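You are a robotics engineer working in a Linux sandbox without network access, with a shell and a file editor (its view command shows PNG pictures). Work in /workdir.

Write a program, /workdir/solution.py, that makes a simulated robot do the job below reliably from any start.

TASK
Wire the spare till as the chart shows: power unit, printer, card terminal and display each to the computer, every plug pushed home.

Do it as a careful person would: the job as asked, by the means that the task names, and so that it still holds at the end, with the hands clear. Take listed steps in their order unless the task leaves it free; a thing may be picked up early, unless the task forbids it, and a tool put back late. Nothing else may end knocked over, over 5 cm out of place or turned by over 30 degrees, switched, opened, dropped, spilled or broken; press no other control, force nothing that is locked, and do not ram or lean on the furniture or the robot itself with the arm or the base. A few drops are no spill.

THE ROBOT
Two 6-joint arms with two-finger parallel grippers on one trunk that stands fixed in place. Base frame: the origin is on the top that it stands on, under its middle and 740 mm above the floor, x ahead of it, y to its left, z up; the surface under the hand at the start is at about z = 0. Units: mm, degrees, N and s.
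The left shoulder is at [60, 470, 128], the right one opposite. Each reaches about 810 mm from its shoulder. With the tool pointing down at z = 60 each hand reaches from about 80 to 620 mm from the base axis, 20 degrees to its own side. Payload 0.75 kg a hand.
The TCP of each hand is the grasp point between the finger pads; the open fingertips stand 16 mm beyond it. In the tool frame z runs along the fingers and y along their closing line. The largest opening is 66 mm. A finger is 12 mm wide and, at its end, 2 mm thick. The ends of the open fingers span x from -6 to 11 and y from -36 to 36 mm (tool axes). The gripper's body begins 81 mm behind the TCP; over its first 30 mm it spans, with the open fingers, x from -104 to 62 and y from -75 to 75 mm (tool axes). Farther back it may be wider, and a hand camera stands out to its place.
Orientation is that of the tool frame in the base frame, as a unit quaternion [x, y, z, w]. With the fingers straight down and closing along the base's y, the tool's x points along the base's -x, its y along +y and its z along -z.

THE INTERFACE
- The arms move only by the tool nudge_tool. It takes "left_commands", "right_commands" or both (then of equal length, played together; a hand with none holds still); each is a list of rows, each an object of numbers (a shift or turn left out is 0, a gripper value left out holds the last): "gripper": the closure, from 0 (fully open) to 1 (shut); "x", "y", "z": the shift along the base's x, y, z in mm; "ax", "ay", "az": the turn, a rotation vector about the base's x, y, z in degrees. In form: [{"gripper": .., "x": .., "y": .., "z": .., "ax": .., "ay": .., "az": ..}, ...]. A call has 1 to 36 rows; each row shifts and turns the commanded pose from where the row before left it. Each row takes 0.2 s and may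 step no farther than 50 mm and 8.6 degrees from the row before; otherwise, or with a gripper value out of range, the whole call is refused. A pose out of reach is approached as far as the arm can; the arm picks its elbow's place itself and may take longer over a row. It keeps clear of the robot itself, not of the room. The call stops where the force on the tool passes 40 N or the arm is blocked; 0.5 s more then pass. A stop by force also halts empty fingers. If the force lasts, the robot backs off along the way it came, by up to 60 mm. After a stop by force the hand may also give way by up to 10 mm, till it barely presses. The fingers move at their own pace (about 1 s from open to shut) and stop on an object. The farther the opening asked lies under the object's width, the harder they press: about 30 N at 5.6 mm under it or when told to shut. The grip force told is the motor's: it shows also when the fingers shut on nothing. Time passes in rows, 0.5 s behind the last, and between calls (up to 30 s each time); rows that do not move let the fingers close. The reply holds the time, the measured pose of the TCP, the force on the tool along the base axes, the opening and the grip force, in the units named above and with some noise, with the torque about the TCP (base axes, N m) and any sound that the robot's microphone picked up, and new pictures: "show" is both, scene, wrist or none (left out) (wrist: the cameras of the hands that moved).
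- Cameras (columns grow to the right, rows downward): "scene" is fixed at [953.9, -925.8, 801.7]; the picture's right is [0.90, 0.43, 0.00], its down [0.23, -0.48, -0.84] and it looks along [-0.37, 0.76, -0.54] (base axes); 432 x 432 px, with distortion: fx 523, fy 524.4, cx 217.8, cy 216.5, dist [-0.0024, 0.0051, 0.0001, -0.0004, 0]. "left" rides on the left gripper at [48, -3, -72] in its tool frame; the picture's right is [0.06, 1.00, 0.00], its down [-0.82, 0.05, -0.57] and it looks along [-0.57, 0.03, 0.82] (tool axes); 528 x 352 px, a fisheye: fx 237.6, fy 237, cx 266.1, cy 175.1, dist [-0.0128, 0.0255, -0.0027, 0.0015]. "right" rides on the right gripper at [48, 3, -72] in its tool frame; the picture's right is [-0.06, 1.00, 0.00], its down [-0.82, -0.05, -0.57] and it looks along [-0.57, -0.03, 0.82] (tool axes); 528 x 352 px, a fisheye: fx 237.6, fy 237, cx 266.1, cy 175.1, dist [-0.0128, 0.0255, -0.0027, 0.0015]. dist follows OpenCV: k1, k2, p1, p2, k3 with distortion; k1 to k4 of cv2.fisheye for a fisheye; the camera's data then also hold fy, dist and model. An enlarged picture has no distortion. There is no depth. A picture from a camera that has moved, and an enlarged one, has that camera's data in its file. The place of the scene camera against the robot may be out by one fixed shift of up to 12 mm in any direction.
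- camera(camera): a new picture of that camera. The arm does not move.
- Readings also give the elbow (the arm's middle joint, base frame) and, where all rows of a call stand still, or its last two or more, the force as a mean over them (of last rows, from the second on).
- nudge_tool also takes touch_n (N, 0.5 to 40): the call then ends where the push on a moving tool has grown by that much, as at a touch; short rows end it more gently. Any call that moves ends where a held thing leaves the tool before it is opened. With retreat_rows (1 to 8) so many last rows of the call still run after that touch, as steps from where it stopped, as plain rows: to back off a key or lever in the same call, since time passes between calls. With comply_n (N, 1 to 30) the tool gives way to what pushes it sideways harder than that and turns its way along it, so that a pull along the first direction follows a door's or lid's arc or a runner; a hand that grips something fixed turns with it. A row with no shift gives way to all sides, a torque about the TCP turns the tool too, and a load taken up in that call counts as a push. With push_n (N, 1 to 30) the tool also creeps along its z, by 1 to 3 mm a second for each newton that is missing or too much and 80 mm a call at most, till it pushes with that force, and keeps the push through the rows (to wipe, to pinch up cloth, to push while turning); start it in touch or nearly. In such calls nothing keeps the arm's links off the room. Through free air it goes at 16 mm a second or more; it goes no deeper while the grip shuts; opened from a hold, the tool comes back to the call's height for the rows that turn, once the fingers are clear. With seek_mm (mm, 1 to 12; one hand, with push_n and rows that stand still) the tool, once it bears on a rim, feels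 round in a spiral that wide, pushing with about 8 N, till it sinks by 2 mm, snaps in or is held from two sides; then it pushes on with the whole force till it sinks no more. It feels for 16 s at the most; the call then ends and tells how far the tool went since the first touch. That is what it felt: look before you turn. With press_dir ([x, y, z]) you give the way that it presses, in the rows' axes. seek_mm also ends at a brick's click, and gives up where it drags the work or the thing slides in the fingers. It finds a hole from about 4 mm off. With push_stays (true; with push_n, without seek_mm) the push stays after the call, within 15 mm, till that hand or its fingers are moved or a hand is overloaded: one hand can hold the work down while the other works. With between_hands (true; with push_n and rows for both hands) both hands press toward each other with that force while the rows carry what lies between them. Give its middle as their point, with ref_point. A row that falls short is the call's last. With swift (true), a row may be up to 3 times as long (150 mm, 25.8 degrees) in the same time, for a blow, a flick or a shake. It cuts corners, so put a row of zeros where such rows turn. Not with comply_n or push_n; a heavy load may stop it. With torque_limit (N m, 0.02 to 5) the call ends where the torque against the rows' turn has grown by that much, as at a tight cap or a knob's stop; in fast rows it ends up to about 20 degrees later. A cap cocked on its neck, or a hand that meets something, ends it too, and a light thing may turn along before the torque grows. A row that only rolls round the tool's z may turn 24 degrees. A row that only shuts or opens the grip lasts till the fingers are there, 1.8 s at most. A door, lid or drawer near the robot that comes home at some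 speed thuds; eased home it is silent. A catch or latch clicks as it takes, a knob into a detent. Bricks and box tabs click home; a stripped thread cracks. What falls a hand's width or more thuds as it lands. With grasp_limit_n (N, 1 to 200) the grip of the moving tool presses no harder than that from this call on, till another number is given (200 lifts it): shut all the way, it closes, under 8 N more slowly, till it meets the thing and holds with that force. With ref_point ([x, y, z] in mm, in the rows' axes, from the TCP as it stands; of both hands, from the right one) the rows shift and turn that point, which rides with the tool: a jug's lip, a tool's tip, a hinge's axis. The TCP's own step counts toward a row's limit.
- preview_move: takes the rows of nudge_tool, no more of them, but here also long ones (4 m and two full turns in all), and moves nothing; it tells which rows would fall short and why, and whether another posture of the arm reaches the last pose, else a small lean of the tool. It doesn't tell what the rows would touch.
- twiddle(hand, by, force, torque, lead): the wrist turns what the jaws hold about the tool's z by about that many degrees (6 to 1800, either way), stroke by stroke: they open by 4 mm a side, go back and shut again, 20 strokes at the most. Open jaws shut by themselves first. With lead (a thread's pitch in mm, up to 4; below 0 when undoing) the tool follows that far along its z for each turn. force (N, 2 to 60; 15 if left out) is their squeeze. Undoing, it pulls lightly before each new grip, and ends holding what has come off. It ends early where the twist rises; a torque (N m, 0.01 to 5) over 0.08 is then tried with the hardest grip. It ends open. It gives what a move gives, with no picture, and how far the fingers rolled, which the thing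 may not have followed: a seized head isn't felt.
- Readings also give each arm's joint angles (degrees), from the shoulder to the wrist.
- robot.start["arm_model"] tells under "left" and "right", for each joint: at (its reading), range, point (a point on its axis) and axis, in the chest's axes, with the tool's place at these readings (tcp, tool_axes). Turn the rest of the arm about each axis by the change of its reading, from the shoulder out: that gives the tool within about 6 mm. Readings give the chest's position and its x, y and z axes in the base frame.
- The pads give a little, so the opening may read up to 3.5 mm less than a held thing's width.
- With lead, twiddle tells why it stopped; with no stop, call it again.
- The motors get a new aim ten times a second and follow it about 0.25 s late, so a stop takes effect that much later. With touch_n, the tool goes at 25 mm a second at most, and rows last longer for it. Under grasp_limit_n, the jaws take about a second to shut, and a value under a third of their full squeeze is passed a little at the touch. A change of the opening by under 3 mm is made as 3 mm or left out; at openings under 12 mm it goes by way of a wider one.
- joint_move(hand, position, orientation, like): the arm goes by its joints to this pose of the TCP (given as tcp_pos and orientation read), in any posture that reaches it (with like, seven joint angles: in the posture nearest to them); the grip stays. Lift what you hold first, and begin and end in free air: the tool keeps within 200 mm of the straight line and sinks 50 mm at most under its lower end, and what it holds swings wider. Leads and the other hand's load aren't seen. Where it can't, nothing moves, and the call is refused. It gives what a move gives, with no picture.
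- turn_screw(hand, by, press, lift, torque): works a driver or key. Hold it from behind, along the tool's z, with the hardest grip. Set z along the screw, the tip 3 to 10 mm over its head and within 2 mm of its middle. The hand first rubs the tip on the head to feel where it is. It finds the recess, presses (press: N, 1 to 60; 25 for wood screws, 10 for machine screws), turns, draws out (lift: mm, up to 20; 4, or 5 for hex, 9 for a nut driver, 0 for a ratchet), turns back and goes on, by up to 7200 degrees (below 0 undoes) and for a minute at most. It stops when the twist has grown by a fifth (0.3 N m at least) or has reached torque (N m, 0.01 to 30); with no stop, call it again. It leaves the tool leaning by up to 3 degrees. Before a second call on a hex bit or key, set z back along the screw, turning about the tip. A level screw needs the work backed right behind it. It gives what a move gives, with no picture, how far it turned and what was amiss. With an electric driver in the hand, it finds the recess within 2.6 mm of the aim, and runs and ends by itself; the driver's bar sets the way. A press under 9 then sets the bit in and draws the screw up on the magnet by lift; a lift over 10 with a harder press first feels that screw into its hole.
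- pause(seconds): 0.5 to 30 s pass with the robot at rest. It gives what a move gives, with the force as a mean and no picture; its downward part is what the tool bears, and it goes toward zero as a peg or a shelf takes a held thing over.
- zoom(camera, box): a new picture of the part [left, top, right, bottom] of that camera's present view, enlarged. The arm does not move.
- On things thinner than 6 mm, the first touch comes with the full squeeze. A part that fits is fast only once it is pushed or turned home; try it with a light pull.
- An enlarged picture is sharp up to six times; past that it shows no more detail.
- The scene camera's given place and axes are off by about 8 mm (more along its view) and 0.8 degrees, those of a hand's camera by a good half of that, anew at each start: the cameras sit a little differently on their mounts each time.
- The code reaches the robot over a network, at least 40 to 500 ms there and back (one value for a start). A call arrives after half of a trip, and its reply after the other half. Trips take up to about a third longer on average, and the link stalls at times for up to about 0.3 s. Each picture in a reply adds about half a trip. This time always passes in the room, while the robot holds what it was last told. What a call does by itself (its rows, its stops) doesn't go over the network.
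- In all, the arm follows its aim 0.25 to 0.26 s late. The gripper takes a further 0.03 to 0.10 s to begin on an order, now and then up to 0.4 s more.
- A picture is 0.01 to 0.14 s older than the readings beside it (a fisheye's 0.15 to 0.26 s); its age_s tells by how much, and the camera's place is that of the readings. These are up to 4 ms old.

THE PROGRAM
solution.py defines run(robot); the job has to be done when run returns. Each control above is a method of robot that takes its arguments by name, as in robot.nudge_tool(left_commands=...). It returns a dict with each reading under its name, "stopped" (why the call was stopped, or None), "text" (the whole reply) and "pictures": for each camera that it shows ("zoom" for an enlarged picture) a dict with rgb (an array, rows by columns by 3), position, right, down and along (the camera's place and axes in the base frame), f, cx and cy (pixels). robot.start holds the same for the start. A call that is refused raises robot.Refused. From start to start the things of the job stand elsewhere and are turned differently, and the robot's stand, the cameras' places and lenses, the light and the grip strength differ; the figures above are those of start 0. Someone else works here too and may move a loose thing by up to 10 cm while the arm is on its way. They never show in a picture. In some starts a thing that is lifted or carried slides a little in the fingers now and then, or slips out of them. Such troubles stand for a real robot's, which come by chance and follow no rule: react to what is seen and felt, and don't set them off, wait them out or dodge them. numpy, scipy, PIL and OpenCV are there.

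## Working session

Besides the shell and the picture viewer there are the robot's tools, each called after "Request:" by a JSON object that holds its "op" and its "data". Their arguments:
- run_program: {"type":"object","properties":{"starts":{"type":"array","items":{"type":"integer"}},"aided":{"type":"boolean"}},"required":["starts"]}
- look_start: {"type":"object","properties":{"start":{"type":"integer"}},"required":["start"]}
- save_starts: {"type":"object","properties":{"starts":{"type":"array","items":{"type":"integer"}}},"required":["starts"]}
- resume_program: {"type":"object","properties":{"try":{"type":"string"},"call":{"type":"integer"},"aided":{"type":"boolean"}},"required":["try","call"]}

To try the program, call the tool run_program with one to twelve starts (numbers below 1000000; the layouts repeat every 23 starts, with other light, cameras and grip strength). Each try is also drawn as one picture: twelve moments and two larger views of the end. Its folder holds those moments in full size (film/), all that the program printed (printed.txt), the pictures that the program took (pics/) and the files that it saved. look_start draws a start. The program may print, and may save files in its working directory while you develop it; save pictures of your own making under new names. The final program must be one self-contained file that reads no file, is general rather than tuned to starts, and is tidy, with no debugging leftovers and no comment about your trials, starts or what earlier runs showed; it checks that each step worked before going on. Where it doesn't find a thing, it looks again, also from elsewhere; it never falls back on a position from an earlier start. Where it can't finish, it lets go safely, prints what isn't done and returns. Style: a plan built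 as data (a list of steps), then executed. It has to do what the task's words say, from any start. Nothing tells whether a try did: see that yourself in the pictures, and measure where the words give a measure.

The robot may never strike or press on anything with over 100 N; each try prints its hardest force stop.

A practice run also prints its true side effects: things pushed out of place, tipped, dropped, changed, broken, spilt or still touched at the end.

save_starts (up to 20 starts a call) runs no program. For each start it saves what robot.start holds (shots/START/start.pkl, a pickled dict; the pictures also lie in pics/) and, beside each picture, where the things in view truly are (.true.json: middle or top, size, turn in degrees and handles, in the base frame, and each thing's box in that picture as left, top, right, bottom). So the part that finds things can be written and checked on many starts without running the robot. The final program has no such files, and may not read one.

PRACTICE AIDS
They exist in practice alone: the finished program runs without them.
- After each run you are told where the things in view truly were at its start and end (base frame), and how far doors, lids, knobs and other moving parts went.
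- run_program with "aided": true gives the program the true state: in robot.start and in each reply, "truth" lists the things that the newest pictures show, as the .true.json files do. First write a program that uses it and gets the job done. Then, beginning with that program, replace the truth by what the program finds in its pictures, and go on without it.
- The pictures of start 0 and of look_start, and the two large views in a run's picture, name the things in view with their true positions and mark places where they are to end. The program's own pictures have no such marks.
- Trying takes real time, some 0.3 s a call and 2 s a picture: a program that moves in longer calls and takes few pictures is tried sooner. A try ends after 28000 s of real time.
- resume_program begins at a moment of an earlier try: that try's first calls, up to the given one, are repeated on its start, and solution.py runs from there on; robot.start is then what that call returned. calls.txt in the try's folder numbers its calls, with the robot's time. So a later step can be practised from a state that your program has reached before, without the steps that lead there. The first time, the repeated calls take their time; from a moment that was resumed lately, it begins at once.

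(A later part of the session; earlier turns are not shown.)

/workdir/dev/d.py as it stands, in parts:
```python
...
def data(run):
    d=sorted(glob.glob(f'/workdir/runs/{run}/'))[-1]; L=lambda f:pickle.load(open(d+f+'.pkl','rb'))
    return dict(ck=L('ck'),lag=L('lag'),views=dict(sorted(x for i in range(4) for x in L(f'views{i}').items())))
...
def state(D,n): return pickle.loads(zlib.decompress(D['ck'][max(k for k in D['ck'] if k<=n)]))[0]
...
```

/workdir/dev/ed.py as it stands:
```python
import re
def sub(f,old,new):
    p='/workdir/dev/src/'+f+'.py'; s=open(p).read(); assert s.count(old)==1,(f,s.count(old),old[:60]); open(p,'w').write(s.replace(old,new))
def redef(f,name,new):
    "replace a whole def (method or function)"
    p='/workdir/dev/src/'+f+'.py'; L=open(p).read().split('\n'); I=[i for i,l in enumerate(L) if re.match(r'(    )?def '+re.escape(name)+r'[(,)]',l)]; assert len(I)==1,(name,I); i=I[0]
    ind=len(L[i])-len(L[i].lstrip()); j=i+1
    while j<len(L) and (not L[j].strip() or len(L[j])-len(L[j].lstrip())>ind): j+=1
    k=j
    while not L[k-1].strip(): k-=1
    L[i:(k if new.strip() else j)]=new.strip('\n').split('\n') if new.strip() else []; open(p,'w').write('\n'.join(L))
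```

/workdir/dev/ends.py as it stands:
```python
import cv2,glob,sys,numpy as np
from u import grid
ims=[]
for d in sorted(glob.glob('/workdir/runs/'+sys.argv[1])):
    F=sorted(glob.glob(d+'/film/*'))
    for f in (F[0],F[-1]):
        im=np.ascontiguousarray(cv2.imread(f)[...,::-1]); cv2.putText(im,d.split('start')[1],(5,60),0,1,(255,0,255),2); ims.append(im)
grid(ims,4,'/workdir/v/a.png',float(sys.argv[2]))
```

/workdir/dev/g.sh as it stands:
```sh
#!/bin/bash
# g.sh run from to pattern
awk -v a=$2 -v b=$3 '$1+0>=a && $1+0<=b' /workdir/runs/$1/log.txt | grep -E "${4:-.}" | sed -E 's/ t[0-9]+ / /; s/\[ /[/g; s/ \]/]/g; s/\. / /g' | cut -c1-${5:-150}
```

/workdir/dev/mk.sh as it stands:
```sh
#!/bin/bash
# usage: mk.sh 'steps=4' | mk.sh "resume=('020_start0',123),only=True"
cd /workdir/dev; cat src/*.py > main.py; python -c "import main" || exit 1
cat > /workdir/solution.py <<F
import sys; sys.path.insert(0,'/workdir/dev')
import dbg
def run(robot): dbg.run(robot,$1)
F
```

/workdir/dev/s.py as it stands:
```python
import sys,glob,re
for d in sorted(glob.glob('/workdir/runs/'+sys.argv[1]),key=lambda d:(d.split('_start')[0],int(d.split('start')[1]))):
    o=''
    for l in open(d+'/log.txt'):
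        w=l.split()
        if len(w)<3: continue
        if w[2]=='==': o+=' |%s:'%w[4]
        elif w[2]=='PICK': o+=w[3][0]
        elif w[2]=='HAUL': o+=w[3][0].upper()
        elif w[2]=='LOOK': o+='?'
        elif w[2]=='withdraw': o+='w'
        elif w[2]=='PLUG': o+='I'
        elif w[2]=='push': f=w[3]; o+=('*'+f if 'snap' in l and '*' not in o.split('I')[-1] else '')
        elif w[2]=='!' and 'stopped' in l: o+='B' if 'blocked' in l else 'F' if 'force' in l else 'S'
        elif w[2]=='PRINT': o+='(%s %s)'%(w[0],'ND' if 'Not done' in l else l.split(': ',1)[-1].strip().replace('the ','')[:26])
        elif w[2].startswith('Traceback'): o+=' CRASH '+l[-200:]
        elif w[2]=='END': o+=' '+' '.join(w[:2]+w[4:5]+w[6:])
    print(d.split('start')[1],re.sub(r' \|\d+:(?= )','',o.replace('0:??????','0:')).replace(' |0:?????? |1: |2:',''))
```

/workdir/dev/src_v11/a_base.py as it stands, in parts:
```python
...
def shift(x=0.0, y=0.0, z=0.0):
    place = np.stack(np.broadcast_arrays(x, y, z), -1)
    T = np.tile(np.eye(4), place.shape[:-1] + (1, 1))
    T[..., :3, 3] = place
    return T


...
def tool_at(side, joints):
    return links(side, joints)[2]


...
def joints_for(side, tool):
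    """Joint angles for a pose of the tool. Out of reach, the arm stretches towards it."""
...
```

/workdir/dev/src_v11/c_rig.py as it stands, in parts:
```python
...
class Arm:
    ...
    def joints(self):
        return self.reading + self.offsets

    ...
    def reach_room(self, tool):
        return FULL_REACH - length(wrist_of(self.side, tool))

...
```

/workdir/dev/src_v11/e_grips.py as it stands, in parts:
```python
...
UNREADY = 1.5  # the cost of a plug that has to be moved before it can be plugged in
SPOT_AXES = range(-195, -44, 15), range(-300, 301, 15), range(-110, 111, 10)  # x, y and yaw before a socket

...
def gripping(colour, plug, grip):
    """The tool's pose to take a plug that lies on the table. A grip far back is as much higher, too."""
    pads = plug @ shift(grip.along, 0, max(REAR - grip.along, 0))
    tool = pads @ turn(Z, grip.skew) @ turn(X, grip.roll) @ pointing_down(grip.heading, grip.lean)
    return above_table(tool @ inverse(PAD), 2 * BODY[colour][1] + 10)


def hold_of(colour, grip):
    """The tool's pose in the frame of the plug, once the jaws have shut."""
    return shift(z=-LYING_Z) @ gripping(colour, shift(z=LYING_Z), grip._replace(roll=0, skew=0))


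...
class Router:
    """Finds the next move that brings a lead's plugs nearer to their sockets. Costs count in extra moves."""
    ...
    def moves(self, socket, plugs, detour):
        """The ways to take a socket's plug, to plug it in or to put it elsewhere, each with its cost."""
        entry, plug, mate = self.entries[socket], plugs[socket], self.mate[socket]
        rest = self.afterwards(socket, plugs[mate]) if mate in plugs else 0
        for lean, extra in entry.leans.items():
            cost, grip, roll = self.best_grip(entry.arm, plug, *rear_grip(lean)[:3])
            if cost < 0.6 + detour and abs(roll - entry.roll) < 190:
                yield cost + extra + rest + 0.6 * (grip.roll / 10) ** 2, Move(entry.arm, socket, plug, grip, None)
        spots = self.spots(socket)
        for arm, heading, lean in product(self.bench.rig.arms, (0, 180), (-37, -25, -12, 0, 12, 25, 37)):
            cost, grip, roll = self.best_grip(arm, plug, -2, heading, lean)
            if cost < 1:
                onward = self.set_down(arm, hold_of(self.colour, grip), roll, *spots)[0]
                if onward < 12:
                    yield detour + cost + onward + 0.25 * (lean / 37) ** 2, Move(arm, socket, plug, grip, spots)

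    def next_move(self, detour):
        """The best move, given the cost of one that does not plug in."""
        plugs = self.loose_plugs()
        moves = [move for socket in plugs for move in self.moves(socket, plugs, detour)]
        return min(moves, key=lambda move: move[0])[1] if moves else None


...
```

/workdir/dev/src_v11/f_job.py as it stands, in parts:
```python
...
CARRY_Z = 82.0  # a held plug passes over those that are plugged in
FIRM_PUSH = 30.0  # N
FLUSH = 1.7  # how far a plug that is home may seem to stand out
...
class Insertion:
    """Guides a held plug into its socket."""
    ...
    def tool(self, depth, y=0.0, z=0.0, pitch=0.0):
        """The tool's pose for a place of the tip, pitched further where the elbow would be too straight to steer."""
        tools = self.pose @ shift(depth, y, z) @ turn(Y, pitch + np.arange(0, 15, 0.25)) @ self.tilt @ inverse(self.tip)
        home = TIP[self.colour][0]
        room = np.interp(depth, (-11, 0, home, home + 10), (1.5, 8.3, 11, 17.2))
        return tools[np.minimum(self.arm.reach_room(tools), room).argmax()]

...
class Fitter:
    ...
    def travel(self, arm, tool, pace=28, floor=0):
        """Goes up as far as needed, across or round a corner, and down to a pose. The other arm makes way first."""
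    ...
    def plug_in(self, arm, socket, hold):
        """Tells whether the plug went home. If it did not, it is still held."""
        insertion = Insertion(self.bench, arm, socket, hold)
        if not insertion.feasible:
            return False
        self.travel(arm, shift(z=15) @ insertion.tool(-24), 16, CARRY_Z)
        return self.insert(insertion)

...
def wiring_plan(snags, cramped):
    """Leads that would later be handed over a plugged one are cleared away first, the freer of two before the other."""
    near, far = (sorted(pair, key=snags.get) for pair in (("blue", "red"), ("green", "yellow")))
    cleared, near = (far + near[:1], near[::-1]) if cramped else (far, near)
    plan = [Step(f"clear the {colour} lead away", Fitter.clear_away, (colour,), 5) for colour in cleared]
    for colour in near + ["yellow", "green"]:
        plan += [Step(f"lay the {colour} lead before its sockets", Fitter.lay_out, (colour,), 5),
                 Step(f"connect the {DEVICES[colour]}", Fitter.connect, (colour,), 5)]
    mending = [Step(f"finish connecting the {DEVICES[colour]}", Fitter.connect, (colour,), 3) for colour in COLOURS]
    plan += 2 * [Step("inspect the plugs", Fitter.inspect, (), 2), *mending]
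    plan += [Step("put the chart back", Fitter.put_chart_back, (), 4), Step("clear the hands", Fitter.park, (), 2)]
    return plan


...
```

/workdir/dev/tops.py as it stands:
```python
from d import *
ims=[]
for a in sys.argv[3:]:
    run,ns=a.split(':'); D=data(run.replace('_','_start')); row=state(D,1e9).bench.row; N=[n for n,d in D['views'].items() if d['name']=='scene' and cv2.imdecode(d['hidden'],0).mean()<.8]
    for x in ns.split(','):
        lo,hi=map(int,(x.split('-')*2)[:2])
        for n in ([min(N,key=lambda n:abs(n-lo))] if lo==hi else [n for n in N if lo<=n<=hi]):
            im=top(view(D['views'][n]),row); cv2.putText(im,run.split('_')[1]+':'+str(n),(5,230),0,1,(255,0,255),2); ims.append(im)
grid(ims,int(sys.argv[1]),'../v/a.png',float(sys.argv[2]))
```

View /workdir/v/a.png

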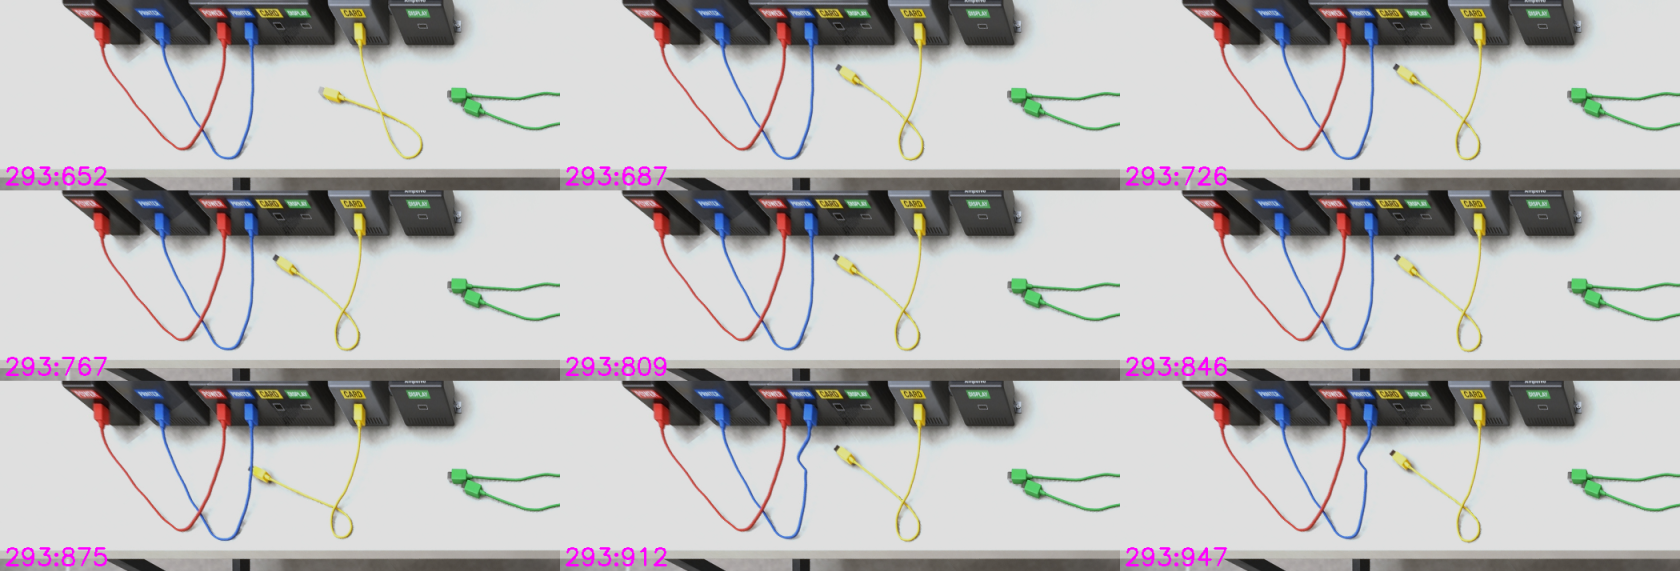

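```bash
cd /workdir/dev && cat > e.py <<'E'
from ed import *
sub('f_job','''    near, far = (sorted(pair, key=snags.get) for pair in (("blue", "red"), ("green", "yellow")))
    cleared, near = (far + near[:1], near[::-1]) if cramped else (far, near)
''','''    near, cleared = (sorted(pair, key=snags.get) for pair in (("blue", "red"), ("green", "yellow")))
    if cramped:
        near, cleared = ["blue", "red"], cleared + (near if snags["blue"] < snags["red"] else ["red"])
''')
sub('e_grips','''            if cost < 0.6 + detour and abs(roll - entry.roll) < 190:
''','''            if cost < 0.6 + detour and (abs(roll - entry.roll) < LONG_WAY or detour > 1.4):
''')
sub('e_grips','''SPOT_AXES =''','''LONG_WAY = 190.0  # a greater turn of the wrist twists the cord, so it is the last resort
SPOT_AXES =''')
sub('f_job','''        self.travel(arm, shift(z=15) @ insertion.tool(-24), 16, CARRY_Z)
''','''        tool = shift(z=15) @ insertion.tool(-24)
        long_way = abs(joints_for(arm.side, tool)[5] - arm.joints[5]) > LONG_WAY
        self.travel(arm, tool, 16, TWIRL_Z if long_way else CARRY_Z)
''')
sub('f_job','''FIRM_PUSH =''','''TWIRL_Z = 170.0  # a held plug turns right round above its cord
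FIRM_PUSH =''')
E
python e.py; ./g.sh 072_start293 640 800 'CK' 100; ./mk.sh ''; cat > t20.py <<'E'
from d import *
D=data('072_start293'); F=state(D,770); b=F.bench
r=Router(b,'yellow',F.chance); m=r.next_move(1.5); print(m.arm.side,m.grip,m.spots is None)
arm=m.arm; t=gripping('yellow',m.plug,m.grip); hold=hold_of('yellow',m.grip); I=Insertion(b,arm,m.socket,hold)
for T in (t,I.tool(-24)):
  for z in (0,82,130,170):
    U=shift(z=max(z-T[2,3],0))@T; j=joints_for(arm.side,U); print(z,j.round(),arm.reach_room(U).round(),tool_at(arm.side,j)[:3,3])
E
python t20.py
```

```text
659 CK step
659 PICK left yellow [523 66 253.] [-2 180 37 0 0.]
697 CK step
697 PICK right yellow [485 -22 238.] [-2 0 12 -5 0.]
735 CK step
735 PICK right yellow [484 -27 239.] [-2 0 12 -5 0.]
776 CK step
776 PICK right yellow [485 -28 236.] [-2 0 12 -5 0.]
right Grip(along=np.float64(-11.0), heading=0, lean=10, roll=np.float64(0.0), skew=np.float64(0.0)) True
0 [ 46.  58.  36.   2.  76. 167.] 11.0 [487.04 -22.11  19.21]
82 [ 46.  58.  23.   2.  89. 167.] -2.0 [485.97 -23.2   81.6 ]
130 [ 46.  54.  23.   2.  93. 167.] -15.0 [476.91 -32.47 125.08]
170 [ 46.  51.  23.   2.  96. 168.] -29.0 [468.07 -41.51 158.93]
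0 [  50.   60.   26.   -9.   86. -130.] 2.0 [478.26 -16.66  50.37]
82 [  50.   59.   23.   -9.   90. -131.] -5.0 [474.97 -20.62  80.69]
130 [  50.   54.   23.   -9.   95. -132.] -19.0 [466.83 -30.41 124.01]
170 [  50.   51.   23.   -9.   98. -132.] -33.0 [458.87 -39.97 157.79]
```

```bash
cd /workdir/dev && ./mk.sh 'steps=14'
```

```text
(no output)
```

Request:
{"op": "run_program", "data": {"starts": [1033,297,320,343,366,389,412,322,345,313,336,315], "aided": true}}

```text
start 1033: the program ran to its end; ended at 1357 s after 715 calls; force stops 1, the hardest at 40 N; side effects: none; picture: runs/076_start1033/film.png
truly, at the start (base frame, mm): red lead middle [554.0, 326.0, 3.0]; red plug middle [522.0, 198.0, 6.0], turned 156.0 degrees; red plug middle [478.0, 218.0, 6.0], turned 156.0 degrees; blue lead middle [652.0, 174.0, 2.0]; blue plug middle [631.0, 44.0, 6.0], turned 160.0 degrees; blue plug middle [586.0, 60.0, 6.0], turned 160.0 degrees; yellow lead middle [469.0, -161.0, 3.0]; yellow plug middle [503.0, -31.0, 6.0], turned -5.0 degrees; yellow plug middle [456.0, -27.0, 6.0], turned -5.0 degrees; green lead middle [618.0, -192.0, 3.0]; green plug middle [642.0, -62.0, 6.0], turned 0.0 degrees; green plug middle [594.0, -62.0, 6.0], turned 0.0 degrees; wiring chart middle [213.0, 13.0, 210.0], turned 94.0 degrees
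truly, at the end (base frame, mm): red lead middle [536.0, -145.0, 22.0]; red plug middle [441.0, -28.0, 37.0], turned 90.0 degrees; red plug middle [440.0, -260.0, 36.0], turned 90.0 degrees; blue lead middle [563.0, -66.0, 15.0]; blue plug middle [441.0, -145.0, 36.0], turned 90.0 degrees; blue plug middle [441.0, 24.0, 36.0], turned 90.0 degrees; yellow lead middle [604.0, 293.0, 3.0]; yellow plug middle [514.0, 199.0, 6.0], turned 147.0 degrees; yellow plug middle [542.0, 173.0, 6.0], turned 145.0 degrees; green lead middle [559.0, 603.0, 3.0]; green plug middle [494.0, 489.0, 6.0], turned 161.0 degrees; green plug middle [543.0, 471.0, 6.0], turned 161.0 degrees

start 297: the program ran to its end; ended at 1196 s after 704 calls; force stops 0; side effects: none; picture: runs/076_start297/film.png
truly, at the start (base frame, mm): red lead middle [554.0, 326.0, 3.0]; red plug middle [522.0, 198.0, 6.0], turned 156.0 degrees; red plug middle [478.0, 218.0, 6.0], turned 156.0 degrees; blue lead middle [652.0, 174.0, 2.0]; blue plug middle [631.0, 44.0, 6.0], turned 160.0 degrees; blue plug middle [586.0, 60.0, 6.0], turned 160.0 degrees; yellow lead middle [469.0, -161.0, 3.0]; yellow plug middle [503.0, -31.0, 6.0], turned -5.0 degrees; yellow plug middle [456.0, -27.0, 6.0], turned -5.0 degrees; green lead middle [618.0, -192.0, 3.0]; green plug middle [642.0, -62.0, 6.0], turned 0.0 degrees; green plug middle [594.0, -62.0, 6.0], turned 0.0 degrees; wiring chart middle [213.0, 13.0, 210.0], turned 94.0 degrees
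truly, at the end (base frame, mm): red lead middle [557.0, -144.0, 17.0]; red plug middle [441.0, -260.0, 35.0], turned 90.0 degrees; red plug middle [440.0, -28.0, 36.0], turned 90.0 degrees; blue lead middle [564.0, -62.0, 16.0]; blue plug middle [441.0, -145.0, 35.0], turned 91.0 degrees; blue plug middle [441.0, 24.0, 36.0], turned 90.0 degrees; yellow lead middle [578.0, 284.0, 3.0]; yellow plug middle [502.0, 176.0, 6.0], turned 156.0 degrees; yellow plug middle [539.0, 155.0, 6.0], turned 152.0 degrees; green lead middle [571.0, 583.0, 3.0]; green plug middle [487.0, 479.0, 6.0], turned 149.0 degrees; green plug middle [523.0, 463.0, 6.0], turned 147.0 degrees

start 320: the program ran to its end; ended at 1402 s after 937 calls; force stops 2, the hardest at 40 N; side effects: none; picture: runs/076_start320/film.png
truly, at the start (base frame, mm): red lead middle [554.0, 326.0, 3.0]; red plug middle [522.0, 198.0, 6.0], turned 156.0 degrees; red plug middle [478.0, 218.0, 6.0], turned 156.0 degrees; blue lead middle [652.0, 174.0, 2.0]; blue plug middle [631.0, 43.0, 6.0], turned 160.0 degrees; blue plug middle [586.0, 60.0, 6.0], turned 160.0 degrees; yellow lead middle [469.0, -161.0, 3.0]; yellow plug middle [503.0, -31.0, 6.0], turned -5.0 degrees; yellow plug middle [456.0, -27.0, 6.0], turned -5.0 degrees; green lead middle [618.0, -192.0, 3.0]; green plug middle [642.0, -62.0, 6.0], turned 0.0 degrees; green plug middle [594.0, -62.0, 6.0], turned 0.0 degrees; wiring chart middle [213.0, 13.0, 210.0], turned 94.0 degrees
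truly, at the end (base frame, mm): red lead middle [557.0, -144.0, 18.0]; red plug middle [440.0, -260.0, 36.0], turned 90.0 degrees; red plug middle [440.0, -28.0, 36.0], turned 90.0 degrees; blue lead middle [564.0, -65.0, 15.0]; blue plug middle [441.0, -145.0, 36.0], turned 90.0 degrees; blue plug middle [441.0, 24.0, 35.0], turned 89.0 degrees; yellow lead middle [574.0, 287.0, 3.0]; yellow plug middle [491.0, 185.0, 6.0], turned 154.0 degrees; yellow plug middle [532.0, 158.0, 6.0], turned 150.0 degrees; green lead middle [568.0, 590.0, 3.0]; green plug middle [472.0, 495.0, 6.0], turned 146.0 degrees; green plug middle [528.0, 465.0, 6.0], turned 149.0 degrees

start 343: the program ran to its end; ended at 1988 s after 941 calls; force stops 0; side effects: none; picture: runs/076_start343/film.png
truly, at the start (base frame, mm): red lead middle [554.0, 326.0, 3.0]; red plug middle [522.0, 198.0, 6.0], turned 156.0 degrees; red plug middle [478.0, 218.0, 6.0], turned 156.0 degrees; blue lead middle [652.0, 174.0, 2.0]; blue plug middle [631.0, 43.0, 6.0], turned 160.0 degrees; blue plug middle [586.0, 60.0, 6.0], turned 160.0 degrees; yellow lead middle [469.0, -161.0, 3.0]; yellow plug middle [503.0, -31.0, 6.0], turned -5.0 degrees; yellow plug middle [456.0, -27.0, 6.0], turned -5.0 degrees; green lead middle [618.0, -192.0, 3.0]; green plug middle [642.0, -62.0, 6.0], turned 0.0 degrees; green plug middle [594.0, -62.0, 6.0], turned 0.0 degrees; wiring chart middle [213.0, 13.0, 210.0], turned 94.0 degrees
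truly, at the end (base frame, mm): red lead middle [555.0, -145.0, 17.0]; red plug middle [440.0, -260.0, 36.0], turned 90.0 degrees; red plug middle [440.0, -28.0, 36.0], turned 90.0 degrees; blue lead middle [553.0, -89.0, 14.0]; blue plug middle [441.0, -145.0, 36.0], turned 90.0 degrees; blue plug middle [441.0, 24.0, 35.0], turned 89.0 degrees; yellow lead middle [585.0, 287.0, 5.0]; yellow plug middle [505.0, 185.0, 17.0], turned 146.0 degrees; yellow plug middle [528.0, 170.0, 6.0], turned 139.0 degrees; green lead middle [583.0, 281.0, 3.0]; green plug middle [488.0, 172.0, 6.0], turned 149.0 degrees; green plug middle [551.0, 165.0, 6.0], turned 146.0 degrees

start 366: the program ran to its end; ended at 1080 s after 769 calls; force stops 0; side effects: none; picture: runs/076_start366/film.png
truly, at the start (base frame, mm): red lead middle [554.0, 326.0, 3.0]; red plug middle [522.0, 198.0, 6.0], turned 156.0 degrees; red plug middle [478.0, 218.0, 6.0], turned 156.0 degrees; blue lead middle [652.0, 174.0, 2.0]; blue plug middle [631.0, 44.0, 6.0], turned 160.0 degrees; blue plug middle [586.0, 60.0, 6.0], turned 160.0 degrees; yellow lead middle [469.0, -161.0, 3.0]; yellow plug middle [503.0, -31.0, 6.0], turned -5.0 degrees; yellow plug middle [456.0, -27.0, 6.0], turned -5.0 degrees; green lead middle [618.0, -192.0, 3.0]; green plug middle [642.0, -62.0, 6.0], turned 0.0 degrees; green plug middle [594.0, -62.0, 6.0], turned 0.0 degrees; wiring chart middle [213.0, 13.0, 210.0], turned 94.0 degrees
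truly, at the end (base frame, mm): red lead middle [557.0, -144.0, 16.0]; red plug middle [441.0, -260.0, 35.0], turned 90.0 degrees; red plug middle [440.0, -28.0, 35.0], turned 90.0 degrees; blue lead middle [564.0, -62.0, 15.0]; blue plug middle [441.0, -145.0, 35.0], turned 91.0 degrees; blue plug middle [441.0, 24.0, 36.0], turned 90.0 degrees; yellow lead middle [579.0, 286.0, 3.0]; yellow plug middle [486.0, 190.0, 6.0], turned 152.0 degrees; yellow plug middle [566.0, 143.0, 6.0], turned 163.0 degrees; green lead middle [476.0, 578.0, 3.0]; green plug middle [485.0, 448.0, 6.0], turned -164.0 degrees; green plug middle [523.0, 454.0, 6.0], turned -167.0 degrees

start 389: the program ran to its end; ended at 1163 s after 724 calls; force stops 0; side effects: none; picture: runs/076_start389/film.png
truly, at the start (base frame, mm): red lead middle [554.0, 326.0, 3.0]; red plug middle [522.0, 198.0, 6.0], turned 156.0 degrees; red plug middle [478.0, 218.0, 6.0], turned 156.0 degrees; blue lead middle [652.0, 174.0, 2.0]; blue plug middle [631.0, 43.0, 6.0], turned 160.0 degrees; blue plug middle [586.0, 60.0, 6.0], turned 160.0 degrees; yellow lead middle [469.0, -161.0, 3.0]; yellow plug middle [503.0, -31.0, 6.0], turned -5.0 degrees; yellow plug middle [456.0, -27.0, 6.0], turned -5.0 degrees; green lead middle [618.0, -192.0, 3.0]; green plug middle [642.0, -62.0, 6.0], turned 0.0 degrees; green plug middle [594.0, -62.0, 6.0], turned 0.0 degrees; wiring chart middle [213.0, 13.0, 210.0], turned 94.0 degrees
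truly, at the end (base frame, mm): red lead middle [557.0, -144.0, 17.0]; red plug middle [440.0, -260.0, 36.0], turned 90.0 degrees; red plug middle [440.0, -28.0, 36.0], turned 90.0 degrees; blue lead middle [564.0, -59.0, 15.0]; blue plug middle [441.0, -145.0, 36.0], turned 90.0 degrees; blue plug middle [441.0, 24.0, 35.0], turned 92.0 degrees; yellow lead middle [577.0, 287.0, 3.0]; yellow plug middle [500.0, 182.0, 6.0], turned 157.0 degrees; yellow plug middle [539.0, 156.0, 6.0], turned 153.0 degrees; green lead middle [552.0, 598.0, 3.0]; green plug middle [495.0, 477.0, 6.0], turned 164.0 degrees; green plug middle [542.0, 468.0, 6.0], turned 165.0 degrees

start 412: the program ran to its end; ended at 1209 s after 778 calls; force stops 0; side effects: none; picture: runs/076_start412/film.png
truly, at the start (base frame, mm): red lead middle [554.0, 326.0, 3.0]; red plug middle [522.0, 198.0, 6.0], turned 156.0 degrees; red plug middle [478.0, 218.0, 6.0], turned 156.0 degrees; blue lead middle [652.0, 174.0, 2.0]; blue plug middle [631.0, 44.0, 6.0], turned 160.0 degrees; blue plug middle [586.0, 60.0, 6.0], turned 160.0 degrees; yellow lead middle [469.0, -161.0, 3.0]; yellow plug middle [503.0, -31.0, 6.0], turned -5.0 degrees; yellow plug middle [456.0, -27.0, 6.0], turned -5.0 degrees; green lead middle [618.0, -192.0, 3.0]; green plug middle [642.0, -62.0, 6.0], turned 0.0 degrees; green plug middle [594.0, -62.0, 6.0], turned 0.0 degrees; wiring chart middle [213.0, 13.0, 210.0], turned 94.0 degrees
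truly, at the end (base frame, mm): red lead middle [557.0, -144.0, 18.0]; red plug middle [440.0, -260.0, 36.0], turned 90.0 degrees; red plug middle [440.0, -28.0, 36.0], turned 90.0 degrees; blue lead middle [564.0, -63.0, 17.0]; blue plug middle [441.0, -145.0, 36.0], turned 90.0 degrees; blue plug middle [441.0, 24.0, 37.0], turned 89.0 degrees; yellow lead middle [600.0, 288.0, 3.0]; yellow plug middle [491.0, 216.0, 6.0], turned 137.0 degrees; yellow plug middle [517.0, 181.0, 6.0], turned 130.0 degrees; green lead middle [570.0, 587.0, 3.0]; green plug middle [475.0, 489.0, 6.0], turned 148.0 degrees; green plug middle [527.0, 465.0, 6.0], turned 146.0 degrees

start 322: the program ran to its end; ended at 1073 s after 608 calls; force stops 0; side effects: none; picture: runs/076_start322/film.png
truly, at the start (base frame, mm): red lead middle [473.0, 280.0, 3.0]; red plug middle [504.0, 152.0, 6.0], turned -177.0 degrees; red plug middle [456.0, 149.0, 6.0], turned -177.0 degrees; blue lead middle [555.0, 243.0, 3.0]; blue plug middle [614.0, 124.0, 6.0], turned -164.0 degrees; blue plug middle [567.0, 111.0, 6.0], turned -164.0 degrees; yellow lead middle [526.0, -241.0, 3.0]; yellow plug middle [531.0, -108.0, 6.0], turned 8.0 degrees; yellow plug middle [484.0, -114.0, 6.0], turned 8.0 degrees; green lead middle [575.0, -120.0, 3.0]; green plug middle [563.0, 11.0, 6.0], turned 13.0 degrees; green plug middle [517.0, 0.0, 6.0], turned 13.0 degrees; wiring chart middle [169.0, -50.0, 210.0], turned 86.0 degrees
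truly, at the end (base frame, mm): red lead middle [557.0, -194.0, 16.0]; red plug middle [440.0, -310.0, 35.0], turned 90.0 degrees; red plug middle [440.0, -78.0, 35.0], turned 90.0 degrees; blue lead middle [565.0, -110.0, 16.0]; blue plug middle [441.0, -195.0, 36.0], turned 90.0 degrees; blue plug middle [442.0, -26.0, 36.0], turned 89.0 degrees; yellow lead middle [578.0, 277.0, 3.0]; yellow plug middle [501.0, 163.0, 6.0], turned 156.0 degrees; yellow plug middle [553.0, 148.0, 6.0], turned 156.0 degrees; green plug middle [480.0, 461.0, 6.0], turned 145.0 degrees; green plug middle [526.0, 438.0, 6.0], turned 144.0 degrees

start 345: the program ran to its end; ended at 972 s after 616 calls; force stops 0; side effects: none; picture: runs/076_start345/film.png
truly, at the start (base frame, mm): red lead middle [473.0, 280.0, 3.0]; red plug middle [504.0, 152.0, 6.0], turned -177.0 degrees; red plug middle [456.0, 149.0, 6.0], turned -177.0 degrees; blue lead middle [555.0, 243.0, 3.0]; blue plug middle [614.0, 124.0, 6.0], turned -164.0 degrees; blue plug middle [567.0, 111.0, 6.0], turned -164.0 degrees; yellow lead middle [526.0, -241.0, 3.0]; yellow plug middle [531.0, -108.0, 6.0], turned 8.0 degrees; yellow plug middle [484.0, -114.0, 6.0], turned 8.0 degrees; green lead middle [575.0, -120.0, 3.0]; green plug middle [563.0, 11.0, 6.0], turned 13.0 degrees; green plug middle [517.0, 0.0, 6.0], turned 13.0 degrees; wiring chart middle [169.0, -50.0, 210.0], turned 86.0 degrees
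truly, at the end (base frame, mm): red lead middle [557.0, -194.0, 18.0]; red plug middle [440.0, -310.0, 36.0], turned 90.0 degrees; red plug middle [440.0, -78.0, 36.0], turned 90.0 degrees; blue lead middle [564.0, -112.0, 16.0]; blue plug middle [441.0, -195.0, 36.0], turned 90.0 degrees; blue plug middle [441.0, -26.0, 36.0], turned 89.0 degrees; yellow lead middle [575.0, 277.0, 3.0]; yellow plug middle [490.0, 172.0, 6.0], turned 152.0 degrees; yellow plug middle [525.0, 155.0, 6.0], turned 146.0 degrees; green plug middle [467.0, 457.0, 6.0], turned 144.0 degrees; green plug middle [504.0, 437.0, 6.0], turned 143.0 degrees

start 313: the program ran to its end; ended at 1140 s after 626 calls; force stops 0; side effects: none; picture: runs/076_start313/film.png
truly, at the start (base frame, mm): red lead middle [464.0, 234.0, 3.0]; red plug middle [513.0, 122.0, 6.0], turned -153.0 degrees; red plug middle [470.0, 100.0, 6.0], turned -153.0 degrees; blue lead middle [553.0, 286.0, 3.0]; blue plug middle [606.0, 165.0, 6.0], turned -167.0 degrees; blue plug middle [559.0, 154.0, 6.0], turned -167.0 degrees; yellow lead middle [468.0, -149.0, 3.0]; yellow plug middle [533.0, -41.0, 6.0], turned -35.0 degrees; yellow plug middle [494.0, -14.0, 6.0], turned -35.0 degrees; green lead middle [593.0, -246.0, 3.0]; green plug middle [607.0, -114.0, 6.0], turned 5.0 degrees; green plug middle [559.0, -118.0, 6.0], turned 5.0 degrees; wiring chart middle [148.0, -89.0, 210.0], turned 87.0 degrees
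truly, at the end (base frame, mm): red lead middle [556.0, -203.0, 17.0]; red plug middle [440.0, -310.0, 36.0], turned 90.0 degrees; red plug middle [440.0, -78.0, 36.0], turned 90.0 degrees; blue lead middle [564.0, -110.0, 17.0]; blue plug middle [441.0, -195.0, 36.0], turned 90.0 degrees; blue plug middle [441.0, -27.0, 36.0], turned 89.0 degrees; yellow lead middle [591.0, 268.0, 3.0]; yellow plug middle [511.0, 161.0, 6.0], turned 142.0 degrees; yellow plug middle [566.0, 141.0, 6.0], turned 136.0 degrees; green lead middle [428.0, 557.0, 3.0]; green plug middle [461.0, 424.0, 6.0], turned -151.0 degrees; green plug middle [522.0, 464.0, 6.0], turned -152.0 degrees

start 336: the program ran to its end; ended at 970 s after 632 calls; force stops 0; side effects: none; picture: runs/076_start336/film.png
truly, at the start (base frame, mm): red lead middle [464.0, 235.0, 3.0]; red plug middle [513.0, 122.0, 6.0], turned -153.0 degrees; red plug middle [470.0, 100.0, 6.0], turned -153.0 degrees; blue lead middle [553.0, 286.0, 3.0]; blue plug middle [606.0, 165.0, 6.0], turned -167.0 degrees; blue plug middle [559.0, 154.0, 6.0], turned -167.0 degrees; yellow lead middle [468.0, -149.0, 3.0]; yellow plug middle [534.0, -41.0, 6.0], turned -35.0 degrees; yellow plug middle [494.0, -14.0, 6.0], turned -35.0 degrees; green lead middle [593.0, -245.0, 3.0]; green plug middle [607.0, -114.0, 6.0], turned 5.0 degrees; green plug middle [559.0, -118.0, 6.0], turned 5.0 degrees; wiring chart middle [148.0, -89.0, 210.0], turned 87.0 degrees
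truly, at the end (base frame, mm): red lead middle [557.0, -203.0, 16.0]; red plug middle [441.0, -310.0, 35.0], turned 90.0 degrees; red plug middle [440.0, -78.0, 35.0], turned 90.0 degrees; blue lead middle [564.0, -108.0, 16.0]; blue plug middle [441.0, -195.0, 36.0], turned 90.0 degrees; blue plug middle [441.0, -26.0, 36.0], turned 90.0 degrees; yellow lead middle [589.0, 272.0, 3.0]; yellow plug middle [528.0, 166.0, 6.0], turned 143.0 degrees; yellow plug middle [544.0, 142.0, 6.0], turned 140.0 degrees; green plug middle [468.0, 456.0, 6.0], turned 150.0 degrees; green plug middle [518.0, 427.0, 6.0], turned 150.0 degrees

start 315: the program ran to its end; ended at 1142 s after 635 calls; force stops 0; side effects: none; picture: runs/076_start315/film.png
truly, at the start (base frame, mm): red lead middle [466.0, 160.0, 3.0]; red plug middle [474.0, 25.0, 6.0], turned 157.0 degrees; red plug middle [430.0, 44.0, 6.0], turned 157.0 degrees; blue lead middle [536.0, 302.0, 3.0]; blue plug middle [547.0, 171.0, 6.0], turned 174.0 degrees; blue plug middle [499.0, 176.0, 6.0], turned 174.0 degrees; yellow lead middle [436.0, -219.0, 3.0]; yellow plug middle [459.0, -87.0, 6.0], turned 0.0 degrees; yellow plug middle [411.0, -88.0, 6.0], turned 0.0 degrees; green lead middle [538.0, -179.0, 3.0]; green plug middle [562.0, -49.0, 6.0], turned 0.0 degrees; green plug middle [514.0, -49.0, 6.0], turned 0.0 degrees; wiring chart middle [139.0, 6.0, 210.0], turned 92.0 degrees
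truly, at the end (base frame, mm): red lead middle [506.0, -183.0, 17.0]; red plug middle [392.0, -310.0, 35.0], turned 91.0 degrees; red plug middle [390.0, -78.0, 36.0], turned 90.0 degrees; blue lead middle [514.0, -109.0, 16.0]; blue plug middle [391.0, -195.0, 36.0], turned 90.0 degrees; blue plug middle [391.0, -26.0, 36.0], turned 90.0 degrees; yellow lead middle [518.0, 238.0, 3.0]; yellow plug middle [441.0, 135.0, 7.0], turned 157.0 degrees; yellow plug middle [467.0, 112.0, 6.0], turned 148.0 degrees; green lead middle [519.0, 540.0, 3.0]; green plug middle [425.0, 441.0, 6.0], turned 151.0 degrees; green plug middle [479.0, 416.0, 6.0], turned 147.0 degrees
```

```bash
cd /workdir/dev; python s.py '076*'; python tops.py 4 0.6 076_1033:380-680 076_320:380-900
```

```text
297  |1:?????? |6:RL |7:RL |8:LR |9:LL |10:rrrI*16.00RrlI*18 |11:R |12:rI*20.00rI*18 |13:L 704 t1194 1596 151 filled 4
313  |1:?????? |6:RL |7:RL |8:LR |9:LR |10:rI*22rI*16.00 |11:R |12:rI*16.00rI*18 |13:?L 626 t1135 1543 135 filled 4
315  |1:?????? |6:RL |7:RL |8:LR |9:LR |10:rI*18rI*12.00 |11:?R |12:rI*20.00rI*16.00 |13:L 635 t1138 1532 151 filled 4
320  |1:?????? |6:RL |7:RL |8:LR |9:LL |10:rrrrI*20.00rlIlIFwlIFwlI*18 |11:??R |12:rI*20.00rI*18 |13:L 937 t1400 1908 167 filled 4
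322  |1:?????? |6:RL |7:RL |8:LR |9:LR |10:rI*18rI*16.00 |11:R |12:rI*16.00rI*18 |13:?L 608 t1070 1501 129 filled 4
336  |1:?????? |6:RL |7:RL |8:LR |9:LR |10:rI*18rI*16.00 |11:R |12:rI*20.00rI*22 |13:?L 632 t969 1419 137 filled 4
343  |1:?????? |6:RL |7:RL |8:LR |9:LL |10:rr(379 plug is not where it was s)???r????rI*12.00????R????R?????r????lI*22 |11:R |12:rI*16.00r(805 plug is not where it was s)???R??rI*18 |13:?L 941 t1981 2288 201 filled 4
345  |1:?????? |6:RL |7:RL |8:LR |9:LR |10:rI*16.00rI*18 |11:R |12:rI*12.00rI*12 |13:??L 616 t971 1380 132 filled 4
366  |1:?????? |6:RL |7:RL |8:LR |9:LL |10:rrrI*16.00RrlI*18 |11:R |12:rI*20.00rI*18 |13:?L 769 t1079 1558 149 filled 4
389  |1:?????? |6:RL |7:RL |8:LR |9:LL |10:rrrI*12.00rlIw*16.00 |11:?R |12:rI*16.00rI*22 |13:?L 724 t1161 1563 139 filled 4
412  |1:?????? |6:RL |7:RL |8:LR |9:LL |10:rrrI*16.00RrlI*18 |11:R |12:rI*12.00rI*22 |13:?L 778 t1206 1656 146 filled 4
1033  |1:?????? |6:RL |7:RL |8:LR |9:LL |10:rrrI*16.00llI*18 |11:R |12:rI*16.00rIF |13:?L 715 t1352 1753 139 filled 4
```

View /workdir/v/a.png

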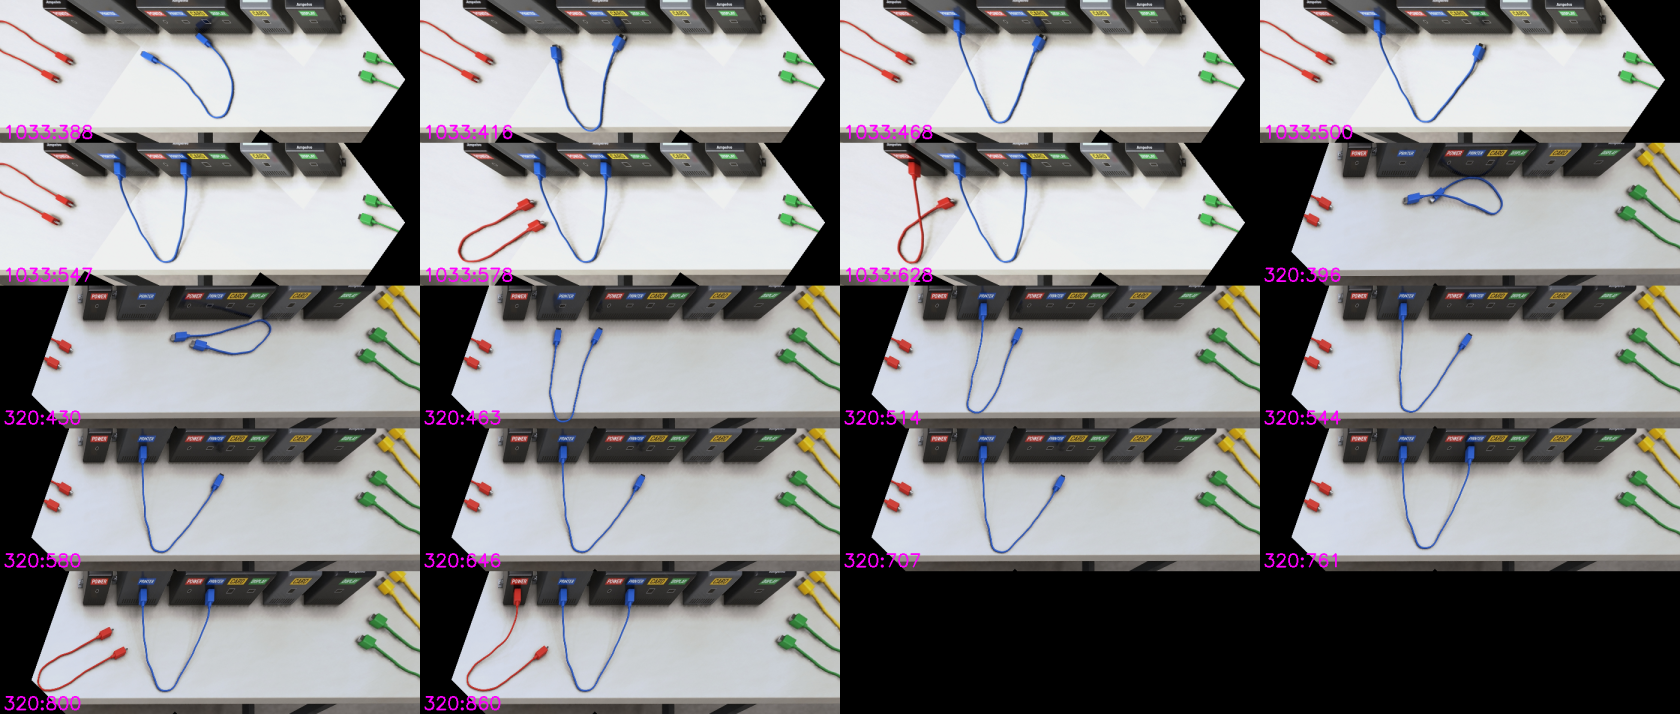

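```bash
cd /workdir; cp runs/075_start1024/solution.py solution.py; wc solution.py; ls dev | head -80; diff -r dev/src dev/src_v11
```

```text
  2363  14749 121229 solution.py
__pycache__
ca.py
ca1.txt
ca2.txt
caa.txt
cab.txt
cac.txt
cal.pkl
cal.py
cal2.py
cl.py
cl2.py
cs.py
d.py
dbg.py
dims.py
e.py
e1.py
e2.py
ed.py
en.py
ends.py
final.sh
fing.py
fr.npy
fr.py
fr2.py
fr3.py
g.sh
geo.py
h.py
ho.py
holds.pkl
hooks.py
in2.py
in3.py
in4.py
in5.py
in6.py
in7.py
ins.py
j.py
kin.py
lay.py
lay2.py
main.py
main_old.py
main_prev.py
mk.sh
old.py
p1.py
p2.py
pd.py
pics.py
pk.py
plan.py
plan.txt
pp.py
proto.py
pz.py
raw.py
rawtop.py
s.py
sb.py
sc0.pkl
sc0.py
sc1.py
sc2.py
sp.pkl
sp.py
sp2.py
src
src_v1
src_v10
src_v11
src_v2
src_v3
src_v4
src_v5
src_v6
diff -r dev/src/e_grips.py dev/src_v11/e_grips.py
9d8
< LONG_WAY = 190.0  # a greater turn of the wrist twists the cord, so it is the last resort
205c204
<             if cost < 0.6 + detour and (abs(roll - entry.roll) < LONG_WAY or detour > 1.4):
---
>             if cost < 0.6 + detour and abs(roll - entry.roll) < 190:
diff -r dev/src/f_job.py dev/src_v11/f_job.py
5d4
< TWIRL_Z = 170.0  # a held plug turns right round above its cord
651,653c650
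<         tool = shift(z=15) @ insertion.tool(-24)
<         long_way = abs(joints_for(arm.side, tool)[5] - arm.joints[5]) > LONG_WAY
<         self.travel(arm, tool, 16, TWIRL_Z if long_way else CARRY_Z)
---
>         self.travel(arm, shift(z=15) @ insertion.tool(-24), 16, CARRY_Z)
751,753c748,749
<     near, cleared = (sorted(pair, key=snags.get) for pair in (("blue", "red"), ("green", "yellow")))
<     if cramped:
<         near, cleared = ["blue", "red"], cleared + (near if snags["blue"] < snags["red"] else ["red"])
---
>     near, far = (sorted(pair, key=snags.get) for pair in (("blue", "red"), ("green", "yellow")))
>     cleared, near = (far + near[:1], near[::-1]) if cramped else (far, near)
```

```bash
cd /workdir/dev; python ends.py '075*' 0.7; ls ../runs | tail -30
```

```text
074_start1018
074_start1019
074_start1020
074_start1021
074_start1022
074_start1023
075_start1024
075_start1025
075_start1026
075_start1027
075_start1028
075_start1029
075_start1030
075_start1031
075_start1032
075_start1033
075_start1034
075_start1035
076_start1033
076_start297
076_start313
076_start315
076_start320
076_start322
076_start336
076_start343
076_start345
076_start366
076_start389
076_start412
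```

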